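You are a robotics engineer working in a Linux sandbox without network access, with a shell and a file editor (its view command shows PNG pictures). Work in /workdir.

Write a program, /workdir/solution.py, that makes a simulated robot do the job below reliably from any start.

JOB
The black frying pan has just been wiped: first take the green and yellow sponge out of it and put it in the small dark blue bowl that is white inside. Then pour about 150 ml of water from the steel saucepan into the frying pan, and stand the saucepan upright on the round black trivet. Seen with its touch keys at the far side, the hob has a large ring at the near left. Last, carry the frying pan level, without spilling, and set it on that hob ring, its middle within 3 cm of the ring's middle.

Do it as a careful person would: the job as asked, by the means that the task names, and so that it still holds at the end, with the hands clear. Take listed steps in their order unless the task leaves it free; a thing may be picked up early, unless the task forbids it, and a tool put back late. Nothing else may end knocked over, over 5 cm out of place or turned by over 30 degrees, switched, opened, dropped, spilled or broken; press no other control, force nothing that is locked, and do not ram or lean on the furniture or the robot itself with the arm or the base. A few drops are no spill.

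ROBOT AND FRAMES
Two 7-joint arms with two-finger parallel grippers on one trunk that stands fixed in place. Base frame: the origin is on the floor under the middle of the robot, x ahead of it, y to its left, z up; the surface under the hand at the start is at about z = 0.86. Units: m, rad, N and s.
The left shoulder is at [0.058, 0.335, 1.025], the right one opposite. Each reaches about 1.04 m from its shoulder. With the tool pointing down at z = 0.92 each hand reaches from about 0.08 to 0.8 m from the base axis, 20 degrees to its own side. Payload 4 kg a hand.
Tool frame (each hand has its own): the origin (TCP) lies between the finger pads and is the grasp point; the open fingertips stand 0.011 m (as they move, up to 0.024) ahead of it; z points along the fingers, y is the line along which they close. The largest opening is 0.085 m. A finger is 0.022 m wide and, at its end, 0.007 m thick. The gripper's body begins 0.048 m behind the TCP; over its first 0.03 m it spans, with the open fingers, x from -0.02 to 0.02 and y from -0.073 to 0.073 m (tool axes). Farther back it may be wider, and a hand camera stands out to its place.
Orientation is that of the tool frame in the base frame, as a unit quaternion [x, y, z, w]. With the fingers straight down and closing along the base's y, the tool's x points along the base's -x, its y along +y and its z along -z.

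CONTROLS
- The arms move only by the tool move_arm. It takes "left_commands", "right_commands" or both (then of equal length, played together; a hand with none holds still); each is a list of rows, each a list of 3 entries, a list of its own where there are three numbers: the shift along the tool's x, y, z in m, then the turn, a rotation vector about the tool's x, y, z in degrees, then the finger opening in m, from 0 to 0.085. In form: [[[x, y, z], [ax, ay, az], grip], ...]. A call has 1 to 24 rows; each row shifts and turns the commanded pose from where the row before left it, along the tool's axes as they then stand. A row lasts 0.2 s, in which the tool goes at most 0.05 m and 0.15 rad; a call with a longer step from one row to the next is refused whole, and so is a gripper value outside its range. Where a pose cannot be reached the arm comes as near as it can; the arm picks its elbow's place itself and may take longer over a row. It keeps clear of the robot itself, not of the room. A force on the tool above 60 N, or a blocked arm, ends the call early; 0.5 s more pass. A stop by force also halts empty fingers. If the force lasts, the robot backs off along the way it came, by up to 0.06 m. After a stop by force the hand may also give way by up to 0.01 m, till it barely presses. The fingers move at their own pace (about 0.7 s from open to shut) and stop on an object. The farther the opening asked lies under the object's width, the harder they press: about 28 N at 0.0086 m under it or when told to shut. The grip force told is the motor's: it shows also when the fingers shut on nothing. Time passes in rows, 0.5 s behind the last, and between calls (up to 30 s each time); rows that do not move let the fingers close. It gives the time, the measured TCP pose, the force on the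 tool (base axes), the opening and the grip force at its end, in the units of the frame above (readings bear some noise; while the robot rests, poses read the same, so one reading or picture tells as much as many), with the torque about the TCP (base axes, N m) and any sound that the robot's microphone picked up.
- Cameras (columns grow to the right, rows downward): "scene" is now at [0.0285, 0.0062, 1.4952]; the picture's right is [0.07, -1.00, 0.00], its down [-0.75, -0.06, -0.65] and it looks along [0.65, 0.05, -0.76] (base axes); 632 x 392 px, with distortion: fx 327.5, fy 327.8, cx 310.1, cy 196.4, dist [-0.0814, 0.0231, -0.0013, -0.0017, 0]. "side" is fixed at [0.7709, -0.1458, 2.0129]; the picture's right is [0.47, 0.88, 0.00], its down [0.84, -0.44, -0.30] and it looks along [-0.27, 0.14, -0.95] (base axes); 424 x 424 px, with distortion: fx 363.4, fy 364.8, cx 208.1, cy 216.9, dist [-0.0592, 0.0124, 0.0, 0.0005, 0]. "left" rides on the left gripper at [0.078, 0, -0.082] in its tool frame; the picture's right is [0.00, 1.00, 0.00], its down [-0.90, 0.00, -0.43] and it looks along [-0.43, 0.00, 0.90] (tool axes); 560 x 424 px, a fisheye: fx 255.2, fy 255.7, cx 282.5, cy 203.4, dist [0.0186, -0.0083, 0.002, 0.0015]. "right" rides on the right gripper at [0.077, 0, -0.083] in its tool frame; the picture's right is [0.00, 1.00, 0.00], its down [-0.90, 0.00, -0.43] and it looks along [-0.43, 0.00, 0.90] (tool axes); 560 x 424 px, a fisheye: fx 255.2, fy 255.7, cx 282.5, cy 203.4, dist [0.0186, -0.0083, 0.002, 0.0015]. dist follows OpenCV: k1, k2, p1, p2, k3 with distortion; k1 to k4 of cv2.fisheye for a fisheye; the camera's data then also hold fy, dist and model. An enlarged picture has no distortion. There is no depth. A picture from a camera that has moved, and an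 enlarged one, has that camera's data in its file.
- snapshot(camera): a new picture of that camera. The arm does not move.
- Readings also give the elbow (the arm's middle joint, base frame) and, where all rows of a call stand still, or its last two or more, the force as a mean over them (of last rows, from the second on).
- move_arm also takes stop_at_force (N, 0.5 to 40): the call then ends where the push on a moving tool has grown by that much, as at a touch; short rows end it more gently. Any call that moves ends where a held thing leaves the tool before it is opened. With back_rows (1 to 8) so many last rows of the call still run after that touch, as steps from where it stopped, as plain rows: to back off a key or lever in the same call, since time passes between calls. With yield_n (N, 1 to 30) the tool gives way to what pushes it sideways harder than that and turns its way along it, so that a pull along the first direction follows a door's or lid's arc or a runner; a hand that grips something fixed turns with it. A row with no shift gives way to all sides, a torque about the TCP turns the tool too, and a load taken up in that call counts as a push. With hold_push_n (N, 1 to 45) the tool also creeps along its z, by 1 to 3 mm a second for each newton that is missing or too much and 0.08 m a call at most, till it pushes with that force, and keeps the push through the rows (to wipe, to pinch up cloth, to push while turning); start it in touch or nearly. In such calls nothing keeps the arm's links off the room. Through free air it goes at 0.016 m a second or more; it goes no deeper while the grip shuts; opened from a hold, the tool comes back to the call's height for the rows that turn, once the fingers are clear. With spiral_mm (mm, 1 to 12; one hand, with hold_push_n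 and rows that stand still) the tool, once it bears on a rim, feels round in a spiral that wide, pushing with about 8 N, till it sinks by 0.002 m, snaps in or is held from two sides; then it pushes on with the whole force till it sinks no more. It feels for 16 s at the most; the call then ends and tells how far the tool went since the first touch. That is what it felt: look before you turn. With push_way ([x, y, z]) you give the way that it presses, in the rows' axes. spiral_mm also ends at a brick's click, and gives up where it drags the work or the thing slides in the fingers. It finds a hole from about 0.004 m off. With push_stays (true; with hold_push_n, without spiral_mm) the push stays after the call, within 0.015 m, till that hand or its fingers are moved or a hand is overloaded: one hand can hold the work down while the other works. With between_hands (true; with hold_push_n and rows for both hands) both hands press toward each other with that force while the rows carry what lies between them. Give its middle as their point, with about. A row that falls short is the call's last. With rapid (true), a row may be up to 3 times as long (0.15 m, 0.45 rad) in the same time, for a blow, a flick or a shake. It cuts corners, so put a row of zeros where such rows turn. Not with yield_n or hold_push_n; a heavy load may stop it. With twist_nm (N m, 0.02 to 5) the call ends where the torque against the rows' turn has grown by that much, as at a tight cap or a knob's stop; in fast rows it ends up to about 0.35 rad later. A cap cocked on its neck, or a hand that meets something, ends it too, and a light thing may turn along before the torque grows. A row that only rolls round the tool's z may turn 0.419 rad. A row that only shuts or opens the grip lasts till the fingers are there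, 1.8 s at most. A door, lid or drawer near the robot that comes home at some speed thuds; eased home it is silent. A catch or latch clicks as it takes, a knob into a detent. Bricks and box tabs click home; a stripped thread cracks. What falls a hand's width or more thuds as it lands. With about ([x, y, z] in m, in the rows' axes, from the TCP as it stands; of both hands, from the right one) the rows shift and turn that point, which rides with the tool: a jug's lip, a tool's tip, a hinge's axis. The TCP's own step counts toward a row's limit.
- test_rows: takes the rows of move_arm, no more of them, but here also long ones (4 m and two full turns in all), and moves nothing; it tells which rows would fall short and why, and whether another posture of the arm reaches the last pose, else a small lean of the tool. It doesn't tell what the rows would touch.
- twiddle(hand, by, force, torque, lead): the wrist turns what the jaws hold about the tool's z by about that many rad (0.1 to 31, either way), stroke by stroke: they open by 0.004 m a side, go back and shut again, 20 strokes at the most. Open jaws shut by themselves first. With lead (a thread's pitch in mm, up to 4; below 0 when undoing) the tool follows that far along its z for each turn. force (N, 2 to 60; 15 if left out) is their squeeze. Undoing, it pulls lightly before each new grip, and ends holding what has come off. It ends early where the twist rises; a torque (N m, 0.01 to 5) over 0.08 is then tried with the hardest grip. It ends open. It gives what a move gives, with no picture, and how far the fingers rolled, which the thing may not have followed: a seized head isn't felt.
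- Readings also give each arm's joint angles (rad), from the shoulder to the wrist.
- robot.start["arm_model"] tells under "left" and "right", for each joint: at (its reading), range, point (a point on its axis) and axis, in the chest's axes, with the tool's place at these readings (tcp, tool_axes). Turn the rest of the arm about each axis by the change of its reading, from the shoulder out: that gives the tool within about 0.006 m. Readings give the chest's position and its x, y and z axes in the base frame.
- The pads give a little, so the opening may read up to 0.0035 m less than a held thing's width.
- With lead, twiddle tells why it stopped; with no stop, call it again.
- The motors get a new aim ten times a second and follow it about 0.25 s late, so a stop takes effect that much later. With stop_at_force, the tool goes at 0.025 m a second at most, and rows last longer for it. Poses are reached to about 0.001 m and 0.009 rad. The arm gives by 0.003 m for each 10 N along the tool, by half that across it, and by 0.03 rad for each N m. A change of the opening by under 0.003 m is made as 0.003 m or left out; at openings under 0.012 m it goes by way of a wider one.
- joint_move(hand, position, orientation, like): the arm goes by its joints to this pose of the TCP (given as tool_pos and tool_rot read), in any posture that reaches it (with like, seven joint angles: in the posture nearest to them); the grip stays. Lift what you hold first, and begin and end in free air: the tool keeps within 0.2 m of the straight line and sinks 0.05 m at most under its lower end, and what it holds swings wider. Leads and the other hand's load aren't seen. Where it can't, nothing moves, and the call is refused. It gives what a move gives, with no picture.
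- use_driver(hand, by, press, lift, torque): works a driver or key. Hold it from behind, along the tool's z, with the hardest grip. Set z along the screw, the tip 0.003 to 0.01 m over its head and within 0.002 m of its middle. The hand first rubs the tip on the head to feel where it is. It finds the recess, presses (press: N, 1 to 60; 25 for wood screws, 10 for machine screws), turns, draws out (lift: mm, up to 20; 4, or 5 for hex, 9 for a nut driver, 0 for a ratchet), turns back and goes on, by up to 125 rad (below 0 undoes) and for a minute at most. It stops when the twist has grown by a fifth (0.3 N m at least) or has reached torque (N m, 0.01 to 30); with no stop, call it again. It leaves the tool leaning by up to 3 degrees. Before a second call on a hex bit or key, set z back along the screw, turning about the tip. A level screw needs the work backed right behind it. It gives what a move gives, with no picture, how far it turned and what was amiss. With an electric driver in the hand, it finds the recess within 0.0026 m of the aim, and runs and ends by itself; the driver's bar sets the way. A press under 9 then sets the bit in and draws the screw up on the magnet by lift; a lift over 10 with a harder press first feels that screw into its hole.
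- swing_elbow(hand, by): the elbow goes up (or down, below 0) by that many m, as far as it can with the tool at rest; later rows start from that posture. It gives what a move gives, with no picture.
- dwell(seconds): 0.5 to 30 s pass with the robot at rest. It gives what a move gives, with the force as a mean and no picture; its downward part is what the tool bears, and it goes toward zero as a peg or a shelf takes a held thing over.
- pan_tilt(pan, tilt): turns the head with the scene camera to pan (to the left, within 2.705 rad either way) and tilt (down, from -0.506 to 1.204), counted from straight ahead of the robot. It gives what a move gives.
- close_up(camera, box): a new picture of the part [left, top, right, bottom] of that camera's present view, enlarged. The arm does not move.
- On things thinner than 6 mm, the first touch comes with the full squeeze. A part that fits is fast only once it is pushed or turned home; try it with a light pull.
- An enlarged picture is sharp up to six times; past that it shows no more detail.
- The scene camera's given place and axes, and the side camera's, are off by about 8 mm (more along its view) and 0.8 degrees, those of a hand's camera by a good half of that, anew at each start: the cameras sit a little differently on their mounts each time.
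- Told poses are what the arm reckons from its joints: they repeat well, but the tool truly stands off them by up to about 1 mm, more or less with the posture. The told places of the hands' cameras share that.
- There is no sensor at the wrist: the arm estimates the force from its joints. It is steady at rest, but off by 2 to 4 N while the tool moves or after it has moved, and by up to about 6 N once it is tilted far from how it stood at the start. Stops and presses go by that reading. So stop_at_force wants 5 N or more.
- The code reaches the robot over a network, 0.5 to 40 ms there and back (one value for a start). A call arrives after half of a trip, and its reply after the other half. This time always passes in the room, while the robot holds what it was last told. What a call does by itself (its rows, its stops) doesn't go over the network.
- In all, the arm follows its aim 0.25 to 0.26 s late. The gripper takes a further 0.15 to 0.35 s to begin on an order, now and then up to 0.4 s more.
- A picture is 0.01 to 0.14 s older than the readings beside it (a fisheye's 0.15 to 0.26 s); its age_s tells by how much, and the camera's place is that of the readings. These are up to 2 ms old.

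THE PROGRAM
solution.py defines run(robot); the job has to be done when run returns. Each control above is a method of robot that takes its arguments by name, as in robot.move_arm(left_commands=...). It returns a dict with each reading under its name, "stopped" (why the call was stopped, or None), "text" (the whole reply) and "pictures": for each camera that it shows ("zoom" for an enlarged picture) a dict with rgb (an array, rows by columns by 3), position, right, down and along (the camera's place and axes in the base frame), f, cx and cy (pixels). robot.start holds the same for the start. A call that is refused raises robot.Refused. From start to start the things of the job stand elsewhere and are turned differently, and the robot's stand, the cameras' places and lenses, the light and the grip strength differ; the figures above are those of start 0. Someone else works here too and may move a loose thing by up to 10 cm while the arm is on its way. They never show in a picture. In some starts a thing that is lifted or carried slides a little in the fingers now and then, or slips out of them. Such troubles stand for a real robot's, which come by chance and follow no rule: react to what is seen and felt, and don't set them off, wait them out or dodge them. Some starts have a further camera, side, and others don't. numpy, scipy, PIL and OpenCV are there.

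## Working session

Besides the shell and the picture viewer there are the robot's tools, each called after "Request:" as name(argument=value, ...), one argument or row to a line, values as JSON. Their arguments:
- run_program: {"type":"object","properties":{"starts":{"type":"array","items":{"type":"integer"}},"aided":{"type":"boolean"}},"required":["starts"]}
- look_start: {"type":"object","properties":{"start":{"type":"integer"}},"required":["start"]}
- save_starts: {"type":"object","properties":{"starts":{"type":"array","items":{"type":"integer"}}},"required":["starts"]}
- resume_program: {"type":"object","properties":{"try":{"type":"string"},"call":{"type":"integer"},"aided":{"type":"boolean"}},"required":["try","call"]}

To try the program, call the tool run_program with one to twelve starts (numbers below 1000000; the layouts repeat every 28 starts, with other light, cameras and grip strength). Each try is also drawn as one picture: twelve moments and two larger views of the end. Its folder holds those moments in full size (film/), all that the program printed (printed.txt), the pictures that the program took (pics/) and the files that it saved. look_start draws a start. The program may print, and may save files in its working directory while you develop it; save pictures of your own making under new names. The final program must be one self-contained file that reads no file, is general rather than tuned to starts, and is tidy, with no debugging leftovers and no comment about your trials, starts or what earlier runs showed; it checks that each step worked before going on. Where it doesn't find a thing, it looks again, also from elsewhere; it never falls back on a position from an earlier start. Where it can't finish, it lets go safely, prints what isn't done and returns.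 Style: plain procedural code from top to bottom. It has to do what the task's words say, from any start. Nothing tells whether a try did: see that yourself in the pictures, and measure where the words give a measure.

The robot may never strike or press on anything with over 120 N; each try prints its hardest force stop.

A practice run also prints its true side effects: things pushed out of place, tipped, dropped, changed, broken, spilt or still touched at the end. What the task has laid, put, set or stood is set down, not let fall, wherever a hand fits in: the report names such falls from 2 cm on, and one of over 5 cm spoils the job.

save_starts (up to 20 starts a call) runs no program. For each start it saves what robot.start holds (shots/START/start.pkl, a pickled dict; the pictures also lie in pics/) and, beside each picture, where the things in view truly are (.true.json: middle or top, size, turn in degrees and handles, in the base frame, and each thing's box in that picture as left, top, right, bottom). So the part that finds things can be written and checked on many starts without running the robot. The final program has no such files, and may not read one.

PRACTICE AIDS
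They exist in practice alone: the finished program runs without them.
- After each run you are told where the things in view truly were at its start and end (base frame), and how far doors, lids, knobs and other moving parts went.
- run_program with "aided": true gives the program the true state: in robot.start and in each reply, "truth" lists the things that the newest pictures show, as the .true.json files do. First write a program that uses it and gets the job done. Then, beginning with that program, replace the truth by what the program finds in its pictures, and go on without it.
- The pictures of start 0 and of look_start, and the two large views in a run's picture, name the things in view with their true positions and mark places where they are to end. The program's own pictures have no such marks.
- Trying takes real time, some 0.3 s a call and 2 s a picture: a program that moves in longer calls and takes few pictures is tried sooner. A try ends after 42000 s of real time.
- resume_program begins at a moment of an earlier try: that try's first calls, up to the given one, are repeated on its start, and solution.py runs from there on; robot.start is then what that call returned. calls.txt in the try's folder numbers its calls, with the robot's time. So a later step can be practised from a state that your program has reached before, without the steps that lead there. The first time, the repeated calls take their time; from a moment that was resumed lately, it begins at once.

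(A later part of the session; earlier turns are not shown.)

```bash
cd /workdir; ls; ls dev; cat dev/build.sh; wc -l dev/p*.py; cat runs/024_start134/log.txt | cut -c1-220 | head -150
```

```text
dev
pics
runs
shots
solution.py
start0
b1.py
b2.py
b3.py
b4.py
b5.py
brief.py
build.sh
e1.py
e10.py
e11.py
e12.py
e13.py
e14.py
e2.py
e3.py
e4.py
e5.py
e6.py
e7.py
e8.py
e9.py
geo.py
good.pkl
held.pkl
held2.pkl
hook.py
k1.py
k2.py
kin.py
lib0.py
lib1.py
m.png
m2.png
main.py
mkheld.py
mkheld2.py
mont.py
old
ov0.png
ov12.png
ov18.png
ov24.png
ov30.png
ov36.png
ov6.png
overview.py
overview.txt
p1_base.py
p2_find.py
p3_held.py
p3b.py
p4_arm.py
p5_job.py
pics.py
q3.py
q4.py
survey.py
t1.py
t10.py
t11.py
t12.py
t13.py
t14.py
t15.py
t16.py
t17.py
t2.py
t3.py
t4.py
t5.py
t6.py
t7.py
t8.py
t9.py
table.py
tq.py
util.py
zooms.py
cd /workdir; cat dev/p1_base.py dev/p2_find.py dev/p3_held.py dev/p4_arm.py dev/p5_job.py > dev/main.py; cat dev/main.py "$@" > solution.py
  162 dev/p1_base.py
   82 dev/p2_find.py
  101 dev/p3_held.py
  101 dev/p3b.py
  195 dev/p4_arm.py
  503 dev/p5_job.py
   11 dev/pics.py
 1155 total
  #0 scene frying pan [('0.78', [10, 15]), ('0.46', [40, -20])] 
     handle 72.0 70.0
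  #0 scene saucepan [('0.84', [-134, 456]), ('0.67', [11, 21])] 
     handle 31.0 28.0
  #0 scene bowl [('0.91', [1, 19]), ('0.42', [-373, 66])] 
  #0 scene sponge (array([ 2., 17.]), 90)
  fake frying pan [67. 73.]
  fake saucepan [ 12. -85.]
  fake bowl [ 62. -21.]
  fake sponge [-86.   8.]
  plan sponge_route None 0.1s
While putting the sponge in the bowl: the sponge is out of reach.
  #1 scene frying pan [('0.78', [10, 15]), ('0.47', [40, -21])] 
     handle 71.0 70.0
  #1 scene saucepan [('0.85', [-134, 456]), ('0.66', [11, 21])] 
     handle 31.0 28.0
  #1 scene bowl [('0.91', [1, 19]), ('0.42', [-373, 66])] 
  #1 scene sponge (array([15., 18.]), 90)
  fake frying pan [ 38. -75.]
  fake saucepan [-77.  -5.]
  fake bowl [40. 58.]
  fake sponge [-57. -30.]
  plan sponge_route None 0.1s
While putting the sponge in the bowl: the sponge is out of reach.
  #2 scene frying pan [('0.78', [10, 15]), ('0.46', [40, -21])] 
     handle 71.0 70.0
  #2 scene saucepan [('0.85', [-134, 456]), ('0.66', [12, 21])] 
     handle 31.0 28.0
  #2 scene bowl [('0.91', [1, 20]), ('0.41', [-372, 66])] 
  #2 scene sponge (array([16., 17.]), 87)
  fake frying pan [-56. -38.]
  fake saucepan [-38.  55.]
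  fake bowl [-55. -81.]
  fake sponge [ 67. -40.]
  plan sponge_route (('right', 86.98721313476562, 12, 65, 0), 0.37, [0.4, 0.8, -0.0, 0.6, -0.2, 1.6, 1.1]) 0.2s
  #3 right sponge (array([2., 0.]), 90)
  plan sponge_route (('right', 86.98721313476562, 12, 65, 0), 0.37, [0.5, 0.8, -0.0, 0.6, -0.2, 1.6, 1.0]) 0.0s
  plan sponge_route (('left', 266.9872131347656, 12, 65, 0), 0.37, [0.4, 0.7, -0.0, 0.8, -0.2, 1.6, 1.1]) 0.4s
  #4 left sponge (array([ 3., -2.]), 90)
  plan sponge_route (('left', 266.9872131347656, 12, 65, 0), 0.37, [0.4, 0.7, -0.0, 0.7, -0.2, 1.6, 1.1]) 0.0s
  #5 left sponge (array([ 3., -1.]), 90)
  feel t 45.3 real 57 False left 2.7 mm [[-0.6, 0.3, 4.5]] 
  grip 0.048 0.0504 9.4 [0.424, 0.822, -0.04, 1.127, -0.183, 1.101, 1.196] [-1.2, -1.0, 18.3]
While putting the sponge in the bowl: the arm fell short.
  feel t 70.1 real 149 True left 42.2 mm [[-0.5, -0.3, 2.6]] stopped in row 11 (left hand): the force on the tool changed by as muc
  grip 0.085 0.0852 0.0 [0.417, 0.808, -0.023, 1.154, -0.201, 1.103, 1.222] [0.4, -2.1, 0.6]
  #6 scene frying pan [('0.80', [11, 15]), ('0.45', [-199, 313])] 
     handle 72.0 70.0
  #6 scene saucepan [('0.86', [-118, 457]), ('0.66', [11, 21])] 
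     handle 31.0 28.0
  #6 scene bowl [('0.91', [1, 19]), ('0.52', [-368, 87])] 
  #6 scene sponge (array([15., 16.]), 90)
  fake frying pan [80. 34.]
  fake saucepan [-65. -41.]
  fake bowl [-63. -69.]
  fake sponge [-73.  46.]
  plan sponge_route (('left', 270.0, 12, 65, 0), 0.37, [0.3, 0.5, -0.0, 1.2, -0.2, 1.4, 1.2]) 0.2s
  #7 left sponge (array([ 5., -3.]), 87)
  plan sponge_route (('left', 270.0, 12, 65, 0), 0.37, [0.4, 0.7, -0.0, 0.7, -0.2, 1.6, 1.2]) 0.0s
  plan sponge_route (('left', 270.0, 12, 65, 0), 0.37, [0.4, 0.8, -0.0, 0.7, -0.2, 1.6, 1.2]) 0.5s
  #8 left sponge (array([ 6., -3.]), 88)
  plan sponge_route (('left', 270.0, 12, 65, 0), 0.37, [0.4, 0.8, -0.0, 0.7, -0.2, 1.6, 1.2]) 0.0s
  #9 left sponge (array([ 4., -2.]), 88)
  feel t 95.5 real 181 False left 2.5 mm [[0.4, -0.2, 4.1]] 
  grip 0.048 0.0501 9.3 [0.391, 0.833, -0.075, 1.108, -0.159, 1.122, 1.244] [-0.1, -1.8, 16.5]
  #10 left bowl [('0.92', [2, 1]), ('0.29', [-98, -32])] 
  #11 left bowl [('0.40', [36, -1]), ('0.38', [52, -23])] 
  feel t 113.1 real 246 False left 9.4 mm [[3.6, -1.8, 4.0]] 
  grip 0.085 0.0855 0.1 [0.403, 1.344, 0.178, 0.429, -0.358, 0.244, 0.197] [1.5, -1.5, -0.3]
  #12 left bowl [('0.33', [130, -87]), ('0.33', [165, -7])] 
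  #14 scene ring [('0.94', [9, 16]), ('0.02', [228, -277])] 
  #14 scene trivet [('0.59', [6, 23]), ('0.21', [297, -127])] 
  fake ring [  3. -64.]
  fake trivet [-72. -62.]
  #15 right trivet [('0.51', [1, -5]), ('0.19', [74, 5])] 
  #16 left ring [('0.96', [0, 2]), ('0.20', [74, -153])] 
  #17 scene frying pan [('0.79', [11, 16]), ('0.44', [-210, 315])] 
     handle 72.0 70.0
  #17 scene saucepan [('0.66', [11, 21]), ('0.59', [-112, 458])] 
     handle 31.0 28.0
  fake frying pan [47. 74.]
  fake saucepan [-31. -71.]
  plan pan_route ((35, -1, 0), 0.2, [-0.2, 0.6, -0.0, 1.2, -0.6, 1.4, 0.0]) 0.0s
  #18 left frying pan [('0.57', [-2, 7]), ('0.09', [66, 29])] 
     handle 70.0 70.0
  plan pan_route ((35, -1, 0), 0.17, [-0.1, 0.4, -0.0, 1.4, -0.6, 1.2, -0.0]) 0.0s
  plan pan_route ((35, -1, 0), 0.17, [-0.1, 0.4, -0.0, 1.4, -0.6, 1.2, -0.0]) 0.0s
  #19 left frying pan [('0.60', [-4, 3]), ('0.21', [-2, 24])] 
     handle 69.0 70.0
  plan pan_route ((35, -1, 0), 0.15, [-0.1, 0.4, -0.0, 1.4, -0.6, 1.2, -0.0]) 0.0s
  #20 left frying pan [('0.51', [-5, 5]), ('0.24', [27, -6])] 
  feel t 153.9 real 312 False left 0.7 mm [[0.9, -0.4, 2.2]] 
  grip 0.0 0.004 38.5 [-0.002, 0.641, -0.101, 1.625, -0.663, 0.813, 0.131] [2.1, -1.9, 4.3]
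  #21 t 156 held frying pan score 0.58 sag -0.1 -0.1 z 42 tilt 0.1 true 0 foot 0.865 w 0.004 fz 4.3 ml 51 brim 72.5
  #22 t 159 held frying pan score 0.56 sag -0.1 -0.0 z 33 tilt 0.1 true 0 foot 0.882 w 0.004 fz -4.0 ml 0 brim 80.0
  feel t 162.5 real 327 False left 0.9 mm [[-0.5, 0.0, -4.7]] 
  #23 t 164 held frying pan score 0.57 sag -0.0 0.1 z 35 tilt 0.1 true 0 foot 0.882 w 0.004 fz -4.7 ml 93 brim 66.4
  feel t 167.0 real 334 False left 1.0 mm [[1.3, -1.8, -2.6]] 
  #24 t 168 held frying pan score 0.59 sag -0.1 -0.0 z 34 tilt 0.1 true 0 foot 0.884 w 0.004 fz -2.8 ml 36 brim 75.1
  plan saucepan_route ((35, -1, -12, 0), np.float64(0.47), [-0.1, 0.7, 0.0, 0.9, 0.1, 1.4, -0.3]) 0.2s
  #25 right saucepan [('0.47', [1, -4]), ('0.18', [-128, 12])] 
     handle 29.0 28.0
  plan saucepan_route ((35, -1, -12, 0), np.float64(0.46), [0.0, 0.7, 0.0, 0.7, 0.1, 1.5, -0.5]) 0.0s
  plan saucepan_route ((35, -1, -12, 0), np.float64(0.46), [0.0, 0.7, 0.0, 0.7, 0.1, 1.5, -0.5]) 0.2s
  #26 right saucepan [('0.47', [1, -4]), ('0.15', [-111, 62])] 
     handle 28.0 28.0
  plan saucepan_route ((35, -1, -12, 0), np.float64(0.46), [0.0, 0.8, 0.0, 0.7, 0.1, 1.5, -0.5]) 0.0s
  #27 right saucepan [('0.41', [1, -3]), ('0.25', [-131, -52])] 
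  feel t 181.9 real 359 False left 0.6 mm [[0.4, 1.2, 0.6]] 
  grip 0.0 0.004 38.4 [0.063, 0.803, 0.077, 1.042, 0.075, 1.129, -0.515] [-0.3, 3.7, 1.2]
  #28 t 184 held saucepan score 0.42 sag 0.0 3.0 z 64 tilt 0.2 true 0 foot 0.86 w 0.004 fz 1.2 ml 481 brim 39.4
  #29 t 189 held saucepan score 0.45 sag -0.5 1.0 z 71 tilt 1.1 true 1 foot 0.895 w 0.004 fz -12.4 ml 483 brim 39.3
  feel t 194.0 real 386 False left 0.4 mm [[-0.8, 0.2, -11.1]] 
  #30 t 195 held saucepan score 0.49 sag -0.7 1.2 z 72 tilt 1.1 true 1 foot 0.896 w 0.004 fz -11.1 ml 475 brim 39.7
  feel t 199.7 real 398 False left 1.6 mm [[1.3, -0.1, -11.6]] 
  #31 t 201 held saucepan score 0.48 sag -0.6 1.7 z 73 tilt 1.1 true 1 foot 0.897 w 0.004 fz -12.0 ml 476 brim 39.6
  feel t 205.5 real 410 False left 1.4 mm [[2.1, -0.1, -12.9]] 
  #32 t 206 held saucepan score 0.47 sag -0.8 1.9 z 74 tilt 0.8 true 1 foot 0.897 w 0.004 fz -12.3 ml 464 brim 40.1
  feel t 211.9 real 423 False left 1.0 mm [[1.4, 0.2, -11.3]] 
  #33 t 213 held saucepan score 0.46 sag -0.7 1.7 z 73 tilt 0.2 true 2 foot 0.894 w 0.004 fz -11.3 ml 490 brim 39.1
  #34 t 217 held frying pan score 0.60 sag -0.0 0.1 z 33 tilt 8.9 true 8 foot 0.861 w 0.004 fz -2.9 ml 76 brim 68.7
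  #35 t 221 held saucepan score 0.48 sag -0.6 1.7 z 73 tilt 0.1 true 2 foot 0.924 w 0.004 fz -11.7 ml 491 brim 39.0
Poured 150 ml.
  #36 scene trivet [('0.60', [5, 24]), ('0.48', [10, 31])] 
  plan trivet_route ((-25,), 0.0, [0.4, 0.7, 0.0, 1.1, 0.2, 1.3, -1.3]) 0.0s
  feel t 233.6 real 466 False left 2.4 mm [[1.6, 2.4, -11.4]] 
  #37 t 235 held saucepan score 0.46 sag -0.4 1.6 z 73 tilt 0.3 true 2 foot 0.895 w 0.004 fz -11.4 ml 487 brim 39.2
  feel t 239.4 real 478 False left 2.1 mm [[1.0, -0.6, -11.3]] 
  #38 t 240 held saucepan score 0.46 sag -0.4 1.6 z 74 tilt 0.2 true 2 foot 0.895 w 0.004 fz -11.4 ml 489 brim 39.1
  feel t 245.0 real 490 False left 2.0 mm [[0.0, 2.0, -11.7]] 
  #39 t 246 held saucepan score 0.47 sag -0.5 1.6 z 75 tilt 0.0 true 2 foot 0.895 w 0.004 fz -12.0 ml 466 brim 40.0
  feel t 250.7 real 501 False left 1.3 mm [[1.5, 1.9, -11.3]] 
  #40 t 252 held saucepan score 0.47 sag -0.4 1.4 z 73 tilt 0.2 true 2 foot 0.898 w 0.004 fz -11.6 ml 496 brim 38.8
  #41 scene trivet [('0.09', [9, 22]), ('0.08', [58, -29])] 
  feel t 255.5 real 513 True left 48.2 mm [[-0.1, -0.5, -9.9]] stopped in row 9 (right hand): the force on the tool changed by as muc
  grip 0.04 0.04 0.1 [0.672, 0.293, 0.297, 1.894, 0.122, 1.061, -1.834] [0.0, -1.2, 0.4]
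  #42 right saucepan [('0.54', [-3, -4]), ('0.17', [-64, 2])] 
  plan helping_route ((180, 1), 0.0, [0.1, 0.6, -0.0, 1.2, -0.5, 1.5, 0.2]) 0.0s
  feel t 273.9 real 539 False left 0.6 mm [[1.3, -1.6, 0.2]] 
  grip 0.0 0.004 39.1 [0.136, 0.71, -0.065, 1.477, -0.579, 1.068, 0.367] [2.2, 0.3, 0.0]
  #43 t 279 held frying pan score 0.57 sag 0.0 -0.1 z 35 tilt 0.1 true 0 foot 0.883 w 0.004 fz -1.1 ml 55 brim 71.8
  feel t 283.5 real 556 False left 1.2 mm [[4.3, -3.0, -4.2], [0.9, -0.7, 0.6]] 
  #44 t 284 held frying pan score 0.58 sag -0.1 -0.2 z 35 tilt 0.2 true 0 foot 0.885 w 0.004 fz 0.5 ml 77 brim 68.5
  feel t 289.5 real 568 False left 1.3 mm [[3.9, -2.6, -3.3], [-1.4, 0.8, -0.7]] 
  #45 t 291 held frying pan score 0.57 sag 0.0 -0.0 z 36 tilt 0.0 true 0 foot 0.885 w 0.004 fz -0.9 ml 16 brim 79.6
  feel t 294.3 real 577 False left 1.2 mm [[2.9, -3.1, -2.7], [-0.6, 0.4, -1.8]] 
  #46 t 295 held frying pan score 0.57 sag -0.0 -0.1 z 36 tilt 0.1 true 0 foot 0.886 w 0.004 fz -1.7 ml 79 brim 68.2
  feel t 299.1 real 586 False left 1.1 mm [[3.2, -4.4, -3.7], [-0.6, -0.1, -0.2]] 
  #47 t 300 held frying pan score 0.55 sag -0.3 -0.1 z 35 tilt 0.3 true 0 foot 0.887 w 0.004 fz -0.1 ml 6 brim 80.0
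  feel t 303.9 real 595 False left 1.8 mm [[4.5, -2.7, -4.0], [-1.4, -0.4, -1.0]] 
```

```bash
cd /workdir; cat dev/p5_job.py
```

```text
# ---------------------------------------------------------------- looking

def spot_in(bot, cam, name, near, within, least, by_looks):
    """Find the named thing in the picture and note where it is and which way it faces; tells if it was seen."""
    if name == "sponge":
        found = sponge_in(cam, near, within)
        if found:
            bot.place[name], bot.facing[name] = found
        return found is not None
    others = [bot.place[other] for other in ("frying pan", "saucepan", "bowl") if other != name and other in bot.place]
    spots = [spot for score, spot in round_things(cam, name, near, within, by_looks)
             if score > least and (name in ("ring", "trivet") or all(apart(spot, other) > 0.12 for other in others))]
    if not spots:
        return False
    # The hob has two large rings: with its keys at the far side, the one asked for is the nearer and farther left.
    bot.place[name] = max(spots, key=lambda spot: spot[1] - spot[0]) if name == "ring" else spots[0]
    return True


def note_handle(bot, cam, name):
    """Add this picture's evidence for the handle's direction to what is left of the earlier pictures'."""
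    bot.evidence[name] = 0.5 * bot.evidence.get(name, 0) + handle_scores(cam, name, bot.place[name])
    bot.facing[name] = float(bot.evidence[name].argmax())


def views(bot):
    """Pictures of the whole counter, from one place after another."""
    park_both(bot)
    for pan in (-0.05, -0.45, 0.35):
        bot.now = bot.robot.pan_tilt(pan=pan, tilt=0.87)
        yield picture(bot, "scene")
    for hand, y in zip(HANDS, (0.15, -0.3)):
        pose = shift([0.62, y, 1.15]) @ turn("y", -35) @ turn("x", 180)
        swing_to(bot, hand, pose, joint_room(bot.arm[hand], [pose])[1])
        cam = picture(bot, hand)
        park(bot, hand)
        yield cam


def survey(bot, names):
    """Find these things anew, with both hands out of the way."""
    missing = list(names)
    near = {name: np.array([0.6, 0.0, FOOT.get(name, HOB + 0.006 + SPONGE_HEIGHT)]) for name in names}
    for name in names:
        near[name][2] = bot.place.pop(name, near[name])[2]
    for cam in views(bot):
        for name in list(missing):
            if spot_in(bot, cam, name, near[name], 0.7, CLEARLY[name], True):
                missing.remove(name)
                if name in HANDLE:
                    bot.evidence.pop(name, None)
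                    note_handle(bot, cam, name)
        if not missing:
            return
    raise RuntimeError("cannot find the " + " or the ".join(missing))


def look_again(bot, camera, name, with_handle=False):
    """Look for a thing around its last place; gives how far it is from there, or None if it isn't seen."""
    before, cam = bot.place[name], picture(bot, camera)
    if not spot_in(bot, cam, name, before, 0.14, PARTLY[name], camera == "scene"):
        return None
    if with_handle and name in HANDLE:
        note_handle(bot, cam, name)
    return apart(bot.place[name], before)


def has_moved(bot, camera, name, least):
    """Whether a thing that the load may hide shows well off its place; only then is the new place kept."""
    before = bot.place[name]
    spot_in(bot, picture(bot, camera), name, before, 0.14, least, camera == "scene")
    moved = apart(bot.place[name], before) > 0.035
    if not moved:
        bot.place[name] = before
    return moved


def look_down(bot, hand, name):
    """Bring the empty hand over a thing to see more exactly where it is."""
    arm = bot.arm[hand]
    pose = hovering(arm, shift(bot.place[name]) @ turn("x", 180))
    swing_to(bot, hand, pose, joint_room(arm, [pose])[1])
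    if look_again(bot, hand, name) is None:
        raise RuntimeError("the %s is not where it was" % name)


# ---------------------------------------------------------------- taking and putting down

def back_off(pose, distance):
    return pose @ shift([0, 0, -distance])


def holding(bot, hand):
    return hand in bot.load and bot.now[hand + "_width"] > 0.001 and bot.now[hand + "_grasp_force"] > 1.5


def check_grips(bot):
    for hand, load in bot.load.items():
        if not holding(bot, hand):
            raise RuntimeError("the %s is not in the fingers" % load.name)


def close_on(bot, name, plan, shut):
    """Go the last bit of the way to the grasp and close the fingers."""
    hand, opening = plan.hand, bot.grip[plan.hand]
    if feel_to(bot, hand, plan.grasp, 12) and separation(bot.aim[hand], plan.grasp)[0] > 0.008:
        raise RuntimeError("the fingers met something above the %s" % name)
    set_grip(bot, hand, shut)
    bot.load[hand] = SimpleNamespace(name=name, plan=plan, hold=plan.hold, opening=opening, way_back=[])
    check_grips(bot)


def take(bot, name, route, choices, opening, shut):
    """Come over the thing, follow it if it has been moved, and close the fingers on it."""
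    for _ in range(4):
        plan = choose(bot, route, choices)
        if plan is None:
            raise RuntimeError("the %s is out of reach" % name)
        hand, expected = plan.hand, plan.grasp
        for idle in set(HANDS) - {hand, *bot.load}:
            park(bot, idle)
        swing_to(bot, hand, plan.path[0], plan.joints)
        if look_again(bot, hand, name, with_handle=True) is None:
            raise RuntimeError("the %s is not where it was" % name)
        plan = choose(bot, route, [plan.choice], from_here=True)
        if plan is None or separation(plan.grasp, expected)[0] > 0.05 or separation(plan.grasp, expected)[1] > 25:
            continue
        bot.grip[hand] = opening
        move(bot, hand, plan.path[1])
        moved = look_again(bot, hand, name)
        if moved is not None and moved < 0.015:
            break
        move(bot, hand, plan.path[0])
    else:
        raise RuntimeError("the %s does not stay in one place" % name)
    close_on(bot, name, plan, shut)
    return plan


def take_vessel(bot, name, route, choices, opening):
    """Pinch the vessel's wall. Its place is known while it still stands, which shows how far the hand's camera is off."""
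    plan = take(bot, name, route, choices, opening, 0.0)
    tool = tool_pose(bot, plan.hand)
    seen = fit_held(picture(bot, plan.hand), tool, name, plan.start, PLAY["standing"])[0]
    bot.load[plan.hand].camera_error = np.linalg.solve(tool, (plan.start - seen) @ plan.hold)[:3, 3]
    return plan


def carry(bot, hand, goal, speed):
    """Move the load to its goal pose and check that it is still held."""
    move(bot, hand, goal, speed, bot.load[hand].hold)
    check_grips(bot)


def check_hold(bot, hand, wait=0.5):
    """See how the vessel hangs in the fingers, so that later moves allow for sag and sliding; gives its water."""
    load, aim = bot.load[hand], bot.aim[hand]
    for seconds in (wait, 2, 2):
        bot.now = bot.robot.dwell(seconds=seconds)
        check_grips(bot)
        cam, tool = picture(bot, hand), tool_pose(bot, hand)
        cam["position"] = cam["position"] + tool[:3, :3] @ load.camera_error
        pose, score, ml = fit_held(cam, tool, load.name, aim @ np.linalg.inv(load.hold), PLAY[load.name])
        if score > HELD_CLEARLY:
            break
    else:
        raise RuntimeError("cannot make out the %s in the fingers" % load.name)
    slid = -np.linalg.solve(pose @ load.plan.hold, tool)[2, 3]
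    sagged = back_off(np.linalg.solve(pose, aim), -slid) if load.name == "saucepan" else load.plan.hold
    load.hold = back_off(sagged, max(slid, 0))
    if slid > SLIDE_LIMIT[load.name] or separation(load.hold, load.plan.hold)[1] > 10:
        raise RuntimeError("the %s has slid too far in the fingers" % load.name)
    return ml


def lift(bot, hand, goal):
    carry(bot, hand, goal, 0.03)
    check_hold(bot, hand)


def creep(bot, hand, goal):
    """Carry the vessel slowly to its goal, a stretch at a time; after each, or at a jolt, see how it hangs."""
    load, jolts = bot.load[hand], 0
    while jolts < 3:
        start = bot.aim[hand] @ np.linalg.inv(load.hold)
        distance, angle = separation(start, goal)
        stretches = int(max(distance / 0.08, angle / 60)) + 1
        jolted = feel_to(bot, hand, between(start, goal, 1 / stretches), 8, load.hold)
        check_hold(bot, hand)
        if stretches == 1 and not jolted:
            return
        jolts += jolted
    raise RuntimeError("something is in the way of the %s" % load.name)


def carry_back(bot, hand):
    """Take the load back to where it can be lowered."""
    while holding(bot, hand) and bot.load[hand].way_back:
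        carry(bot, hand, bot.load[hand].way_back.pop(), 0.04)


def lower_load(bot, hand):
    """Lower the load until something bears it."""
    if holding(bot, hand):
        depth = bot.aim[hand][2, 3] - bot.load[hand].plan.grasp[2, 3] + 0.03
        feel_to(bot, hand, shift(-depth * UP) @ bot.aim[hand], 9)


def let_go(bot, hand):
    """Open the fingers and draw the hand back and up."""
    if hand in bot.load:
        set_grip(bot, hand, bot.load.pop(hand).opening)
    if bot.aim[hand][2, 3] < HOVER - 0.04:
        move(bot, hand, pulled_in(bot.arm[hand], back_off(bot.aim[hand], 0.06)), 0.06)
        move(bot, hand, hovering(bot.arm[hand], bot.aim[hand]))


def set_down(bot, hand, goal):
    """Lower the vessel onto its goal, let go, and check that it stands there."""
    load = bot.load[hand]
    lower_load(bot, hand)
    if bot.aim[hand][2, 3] > (goal @ load.hold)[2, 3] + 0.016:
        raise RuntimeError("something is under the %s" % load.name)
    for each in team(bot, hand):
        let_go(bot, each)
    bot.place[load.name] = goal[:3, 3]
    off = look_again(bot, hand, load.name)
    if off is None or off > 0.02:
        raise RuntimeError("the %s does not stand where it should" % load.name)


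# ---------------------------------------------------------------- the sponge

def sponge_route(bot, hand, side, pick_lean, drop_lean, swing):
    """Take the sponge across its width and put it into the bowl end first, as it is too long to lie flat there."""
    arm, bowl = bot.arm[hand], bot.place["bowl"]
    facing = bot.facing["sponge"] + 180 * round((side - bot.facing["sponge"]) / 180)
    sponge = shift(bot.place["sponge"]) @ turn("z", facing)
    grasp = sponge @ shift([0.015, 0, -0.009]) @ turn("y", -pick_lean) @ turn("x", 180)
    way = azimuth(bowl - arm.shoulder) + swing
    drop = shift(bowl + 0.012 * heading(way) + 0.078 * UP) @ turn("z", way) @ turn("y", -drop_lean) @ turn("x", 180)
    stand_off = shift(bowl - 0.15 * heading(way) + 0.18 * UP) @ turn("z", way) @ turn("y", -32) @ turn("x", 180)
    stand_off = pulled_in(arm, stand_off)
    above = shift(0.07 * UP - 0.01 * heading(way)) @ drop
    path = [hovering(arm, grasp), back_off(grasp, 0.045), grasp, pulled_in(arm, shift(0.11 * UP) @ grasp),
            stand_off, above, drop]
    cost = abs(pick_lean) / 40 + abs(drop_lean - pick_lean - 55) / 30 + abs(swing) / 60
    cost += crowding(bot, [grasp, between(stand_off, above, 0.5), drop], ["saucepan"])
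    cost += crowding(bot, [drop], ["frying pan"])
    return SimpleNamespace(hand=hand, path=path, cost=cost, grasp=grasp, hold=np.eye(4))


def sponge_is_in_bowl(bot, camera):
    cam, rim = picture(bot, camera), bot.place["bowl"] + EDGES["bowl"][0][1] * UP
    mask = np.logical_or(*sponge_colours(cam)).astype(np.float32)
    return sample(mask, project(cam, rim + disc(0.04, 0))).mean() > 0.4


def sponge_to_bowl(bot):
    survey(bot, ["frying pan", "saucepan", "bowl", "sponge"])
    in_pan = apart(bot.place["sponge"], bot.place["frying pan"]) < 0.1
    bot.place["sponge"][2] = (HOB + 0.006 if in_pan else COUNTER) + SPONGE_HEIGHT
    facing = bot.facing["sponge"]
    choices = list(product(HANDS, (facing, facing + 180), (0, -12, 12, 25), (35, 45, 55, 65), (0, -25, 25)))
    plan = take(bot, "sponge", sponge_route, choices, 0.085, 0.048)
    hand, (_, free, _, raised, stand_off, _, _) = plan.hand, plan.path
    bot.load[hand].way_back = [free, raised, stand_off]
    carry(bot, hand, free, 0.08)
    carry(bot, hand, raised, 0.08)
    for _ in range(3):
        carry(bot, hand, sponge_route(bot, *plan.choice).path[4], 0.12)
        if look_again(bot, hand, "bowl") is None:
            raise RuntimeError("the bowl is not where it was")
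        above, drop = sponge_route(bot, *plan.choice).path[5:]
        carry(bot, hand, above, 0.08)
        if not has_moved(bot, hand, "bowl", 0.5):
            break
    else:
        raise RuntimeError("the bowl does not stay in one place")
    feel_to(bot, hand, drop, 8)
    let_go(bot, hand)
    look_again(bot, hand, "bowl")
    if not sponge_is_in_bowl(bot, hand):
        raise RuntimeError("the sponge did not stay in the bowl")


# ---------------------------------------------------------------- the two pans

def pinch(radius, height, side, lean, slant):
    """The tool's pose on a vessel's wall, in the vessel's frame, whose x points at the grip."""
    return shift([radius, 0, height]) @ turn("y", slant) @ turn("x", lean) @ turn("z", 90 * side) @ turn("x", 180)


def pan_pinch(bot, hand, start, goal, around, side):
    """Pinch the frying pan's slanting wall and keep it level from start to goal."""
    arm, hold = bot.arm[hand], turn("z", around) @ pinch(0.112, 0.033, side, 0, 32)
    grasp = start @ hold
    path = [hovering(arm, back_off(grasp, 0.1)), back_off(grasp, 0.045), grasp, goal @ hold,
            hovering(arm, back_off(goal @ hold, 0.06))]
    cost = crowding(bot, [grasp], ["saucepan", "bowl"])
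    return SimpleNamespace(hand=hand, path=path, cost=cost, grasp=grasp, hold=hold, start=start, goal=goal)


def pan_route(bot, offset, side, spin):
    """The left hand's way with the frying pan to the ring, from a grip near the handle."""
    facing = bot.facing["frying pan"] + offset
    start, goal = shift(bot.place["frying pan"]) @ turn("z", facing), shift(bot.place["ring"]) @ turn("z", facing + spin)
    plan = pan_pinch(bot, "left", start, goal, 0, side)
    plan.cost += (abs(offset) - 35) / 25 + abs(spin) / 40 + abs(facing - 95) / 60
    return plan


def helping_route(bot, around, side):
    """The right hand's way, from a grip across from the left one."""
    left = bot.load["left"].plan
    plan = pan_pinch(bot, "right", left.start, left.goal, around, side)
    plan.cost += abs(around - 180) / 40
    return plan


def take_pan(bot):
    return take_vessel(bot, "frying pan", pan_route, list(product((35, 50, -35), (1, -1), (0, -30, 30))), 0.035).start


def lend_right_hand(bot):
    plan = choose(bot, helping_route, product(range(120, 241, 20), (1, -1)))
    if plan is None:
        raise RuntimeError("the frying pan is out of the right hand's reach")
    swing_to(bot, "right", plan.path[0], plan.joints)
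    bot.grip["right"] = 0.03
    move(bot, "right", plan.path[1])
    close_on(bot, "frying pan", plan, 0.0)
    return plan


def move_pan(bot, start, goal):
    """Carry the frying pan level and low, to just above its goal."""
    lift(bot, "left", shift(0.018 * UP) @ start)
    creep(bot, "left", shift(0.018 * UP) @ goal)


def pouring_place(bot):
    """A place for the frying pan on the hob's right half, near enough for the right hand to pour into it."""
    shoulder, y = bot.arm["right"].shoulder, bot.place["ring"][1] - RING_SPACING
    farthest = shoulder[0] + np.sqrt(max(0.585 ** 2 - (y - shoulder[1]) ** 2, 0))
    return np.array([max(min(farthest, bot.place["frying pan"][0]), bot.place["ring"][0]), y, HOB])


def tilted(pan, way, tilt, along=0.025, height=0.905):
    """The saucepan tilted away from its grip; its heel, from which it may drip, is over the frying pan's right half."""
    heel = np.r_[pan[:2], height] + along * heading(way) + 0.045 * heading(way - 90)
    return shift(heel) @ turn("z", way) @ turn("y", -tilt) @ shift([0.0855, 0, 0])


def way_in(pan, way):
    """The saucepan's poses from beside the frying pan to half tilted above it."""
    beside = shift(np.r_[pan[:2], CARRY_HEIGHT] + 0.24 * heading(-80)) @ turn("z", way)
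    return [beside, shift(0.03 * UP) @ beside, tilted(pan, way, 28, 0, 0.938)]


def saucepan_route(bot, offset, side, lean, swing):
    """Pinch the rim near the handle, where the weight turns the saucepan least, and pour over the far side."""
    arm, pan = bot.arm["right"], bot.place["frying pan"]
    pot = shift(bot.place["saucepan"]) @ turn("z", bot.facing["saucepan"] + offset)
    grasp, hold = pot @ pinch(0.0845, 0.068, side, lean, 0), pinch(0.0845, 0.068, side, lean, POT_SAG)
    way = azimuth(pan - arm.shoulder) + swing
    lifted = shift((CARRY_HEIGHT - pot[2, 3]) * UP) @ pot
    loaded = [lifted, *way_in(pan, way), tilted(pan, way, 36), tilted(pan, way, 66)]
    path = [hovering(arm, grasp), back_off(grasp, 0.05), grasp] + [pose @ hold for pose in loaded]
    cost = (abs(offset) - 35) / 25 + abs(lean) / 30 + abs(swing) / 40 + separation(lifted, loaded[1])[1] / 400
    cost += crowding(bot, [grasp], ["frying pan", "bowl"])
    cost += 50 * max(0, *(np.linalg.norm(wrist_offset(arm, pose)) - REACH + 0.02 for pose in path[2:]))
    return SimpleNamespace(hand="right", path=path, cost=cost, grasp=grasp, hold=hold, start=pot, lifted=lifted, way=way)


def take_saucepan(bot):
    on_trivet = apart(bot.place["saucepan"], bot.place["trivet"]) < EDGES["trivet"][0][0]
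    bot.place["saucepan"][2] = TRIVET_TOP if on_trivet else COUNTER
    choices = list(product((-35, 35, -50, 50, -70, 70), (1, -1), (0, -12, 12, -24, 24), (0, -20, 20)))
    plan = take_vessel(bot, "saucepan", saucepan_route, choices, 0.04)
    lift(bot, "right", plan.lifted)
    return plan.way


def trivet_route(bot, handle):
    load = bot.load["right"]
    goal = shift(np.r_[bot.place["trivet"][:2], TRIVET_TOP]) @ turn("z", handle + load.plan.choice[0])
    above = shift((CARRY_HEIGHT - TRIVET_TOP) * UP) @ goal
    path = [bot.aim["right"], above @ load.hold, hovering(bot.arm["right"], goal @ load.hold)]
    return SimpleNamespace(hand="right", path=path, cost=abs(handle + 25) / 60, above=above, goal=goal)


def pour(bot, pan, way):
    """Tilt the saucepan slowly until it holds POUR_ML less than it did at first; gives what has been poured."""
    ready = way_in(pan, way)[2]
    carry(bot, "right", ready, 0.06)
    water = check_hold(bot, "right", 2)
    if bot.keep_ml is None:
        bot.keep_ml = water - POUR_ML
    tilt = brim_tilt(bot.keep_ml) + CLING
    for _ in range(3):
        if water < bot.keep_ml + 18:
            break
        carry(bot, "right", tilted(pan, way, brim_tilt(water) - 5), 0.03)
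        check_hold(bot, "right", 1)
        carry(bot, "right", tilted(pan, way, tilt), 0.006)
        bot.now = bot.robot.dwell(seconds=1.5)
        carry(bot, "right", ready, 0.04)
        water = check_hold(bot, "right", 4)
        tilt += min(brim_tilt(bot.keep_ml) - brim_tilt(water), 4)
    return bot.keep_ml + POUR_ML - water


def find_places(bot):
    survey(bot, ["ring", "trivet"])
    look_down(bot, "right", "trivet")
    look_down(bot, "left", "ring")


def pour_water(bot):
    """The left hand steadies the frying pan and raises its side a little, so that the stream runs into a pool."""
    survey(bot, ["frying pan", "saucepan"])
    level, place = take_pan(bot), pouring_place(bot)
    if apart(place, bot.place["frying pan"]) > 0.03:
        start, level = level, shift(place - level[:3, 3]) @ level
        move_pan(bot, start, level)
        carry(bot, "left", level, 0.02)
        bot.place["frying pan"] = place
    bot.load["left"].plan.start = level
    pan, way = bot.place["frying pan"], take_saucepan(bot)
    beside, raised, ready = way_in(pan, way)
    creep(bot, "right", beside)
    bot.load["left"].way_back = [level]
    lift(bot, "left", level @ shift([-0.096, 0, 0.002]) @ turn("y", -9) @ shift([0.096, 0, 0]))
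    lift(bot, "right", raised)
    bot.load["right"].way_back = [beside, raised, ready]
    poured = pour(bot, pan, way)
    print("Poured %.0f ml." % poured)
    carry(bot, "left", bot.load["left"].way_back.pop(), 0.012)
    carry_back(bot, "right")
    if poured < POUR_ML - 25:
        raise RuntimeError("too little water came")


def saucepan_to_trivet(bot):
    if "right" not in bot.load:
        survey(bot, ["frying pan", "saucepan"])
        take_saucepan(bot)
    has_moved(bot, "scene", "trivet", CLEARLY["trivet"])
    for _ in range(3):
        plan = choose(bot, trivet_route, product(range(-100, 81, 15)), from_here=True)
        if plan is None:
            raise RuntimeError("the trivet is out of reach")
        creep(bot, "right", plan.above)
        if not has_moved(bot, "scene", "trivet", CLEARLY["trivet"]):
            break
    else:
        raise RuntimeError("the trivet does not stay in one place")
    set_down(bot, "right", plan.goal)
    bot.facing["saucepan"] = plan.choice[0]


def pan_to_ring(bot):
    """With water in it the frying pan droops in one hand, so both carry it."""
    if "left" not in bot.load:
        survey(bot, ["frying pan"])
        take_pan(bot)
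    plan = lend_right_hand(bot)
    move_pan(bot, plan.start, plan.goal)
    set_down(bot, "left", plan.goal)


# ---------------------------------------------------------------- the job

def attempt(bot, what, action, *arguments):
    """Do the action; if it goes wrong, say why and give False."""
    try:
        action(bot, *arguments)
    except (RuntimeError, bot.robot.Refused) as trouble:
        print("While %s: %s." % (what, trouble))
        return False
    return True


def run(robot):
    bot = SimpleNamespace(robot=robot, now=robot.start, place={}, facing={}, evidence={}, load={}, keep_ml=None,
                          grip=dict.fromkeys(HANDS, 0.085), arm={hand: arm_model(robot.start, hand) for hand in HANDS})
    bot.aim = {hand: tool_pose(bot, hand) for hand in HANDS}
    steps = [("putting the sponge in the bowl", sponge_to_bowl),
             ("finding the trivet and the ring", find_places),
             ("pouring the water", pour_water),
             ("standing the saucepan on the trivet", saucepan_to_trivet),
             ("setting the frying pan on the ring", pan_to_ring)]
    tries = 0
    while steps and tries < 8:
        if attempt(bot, *steps[0]):
            steps, tries = steps[1:], 0
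        else:
            tries += 1
            for hand, action in product(("right", "left"), (carry_back, lower_load, let_go)):
                attempt(bot, "letting go", action, hand)
    attempt(bot, "clearing the hands", park_both)
    print("Not done: %s." % "; ".join(what for what, _ in steps) if steps else "The job is done.")
```

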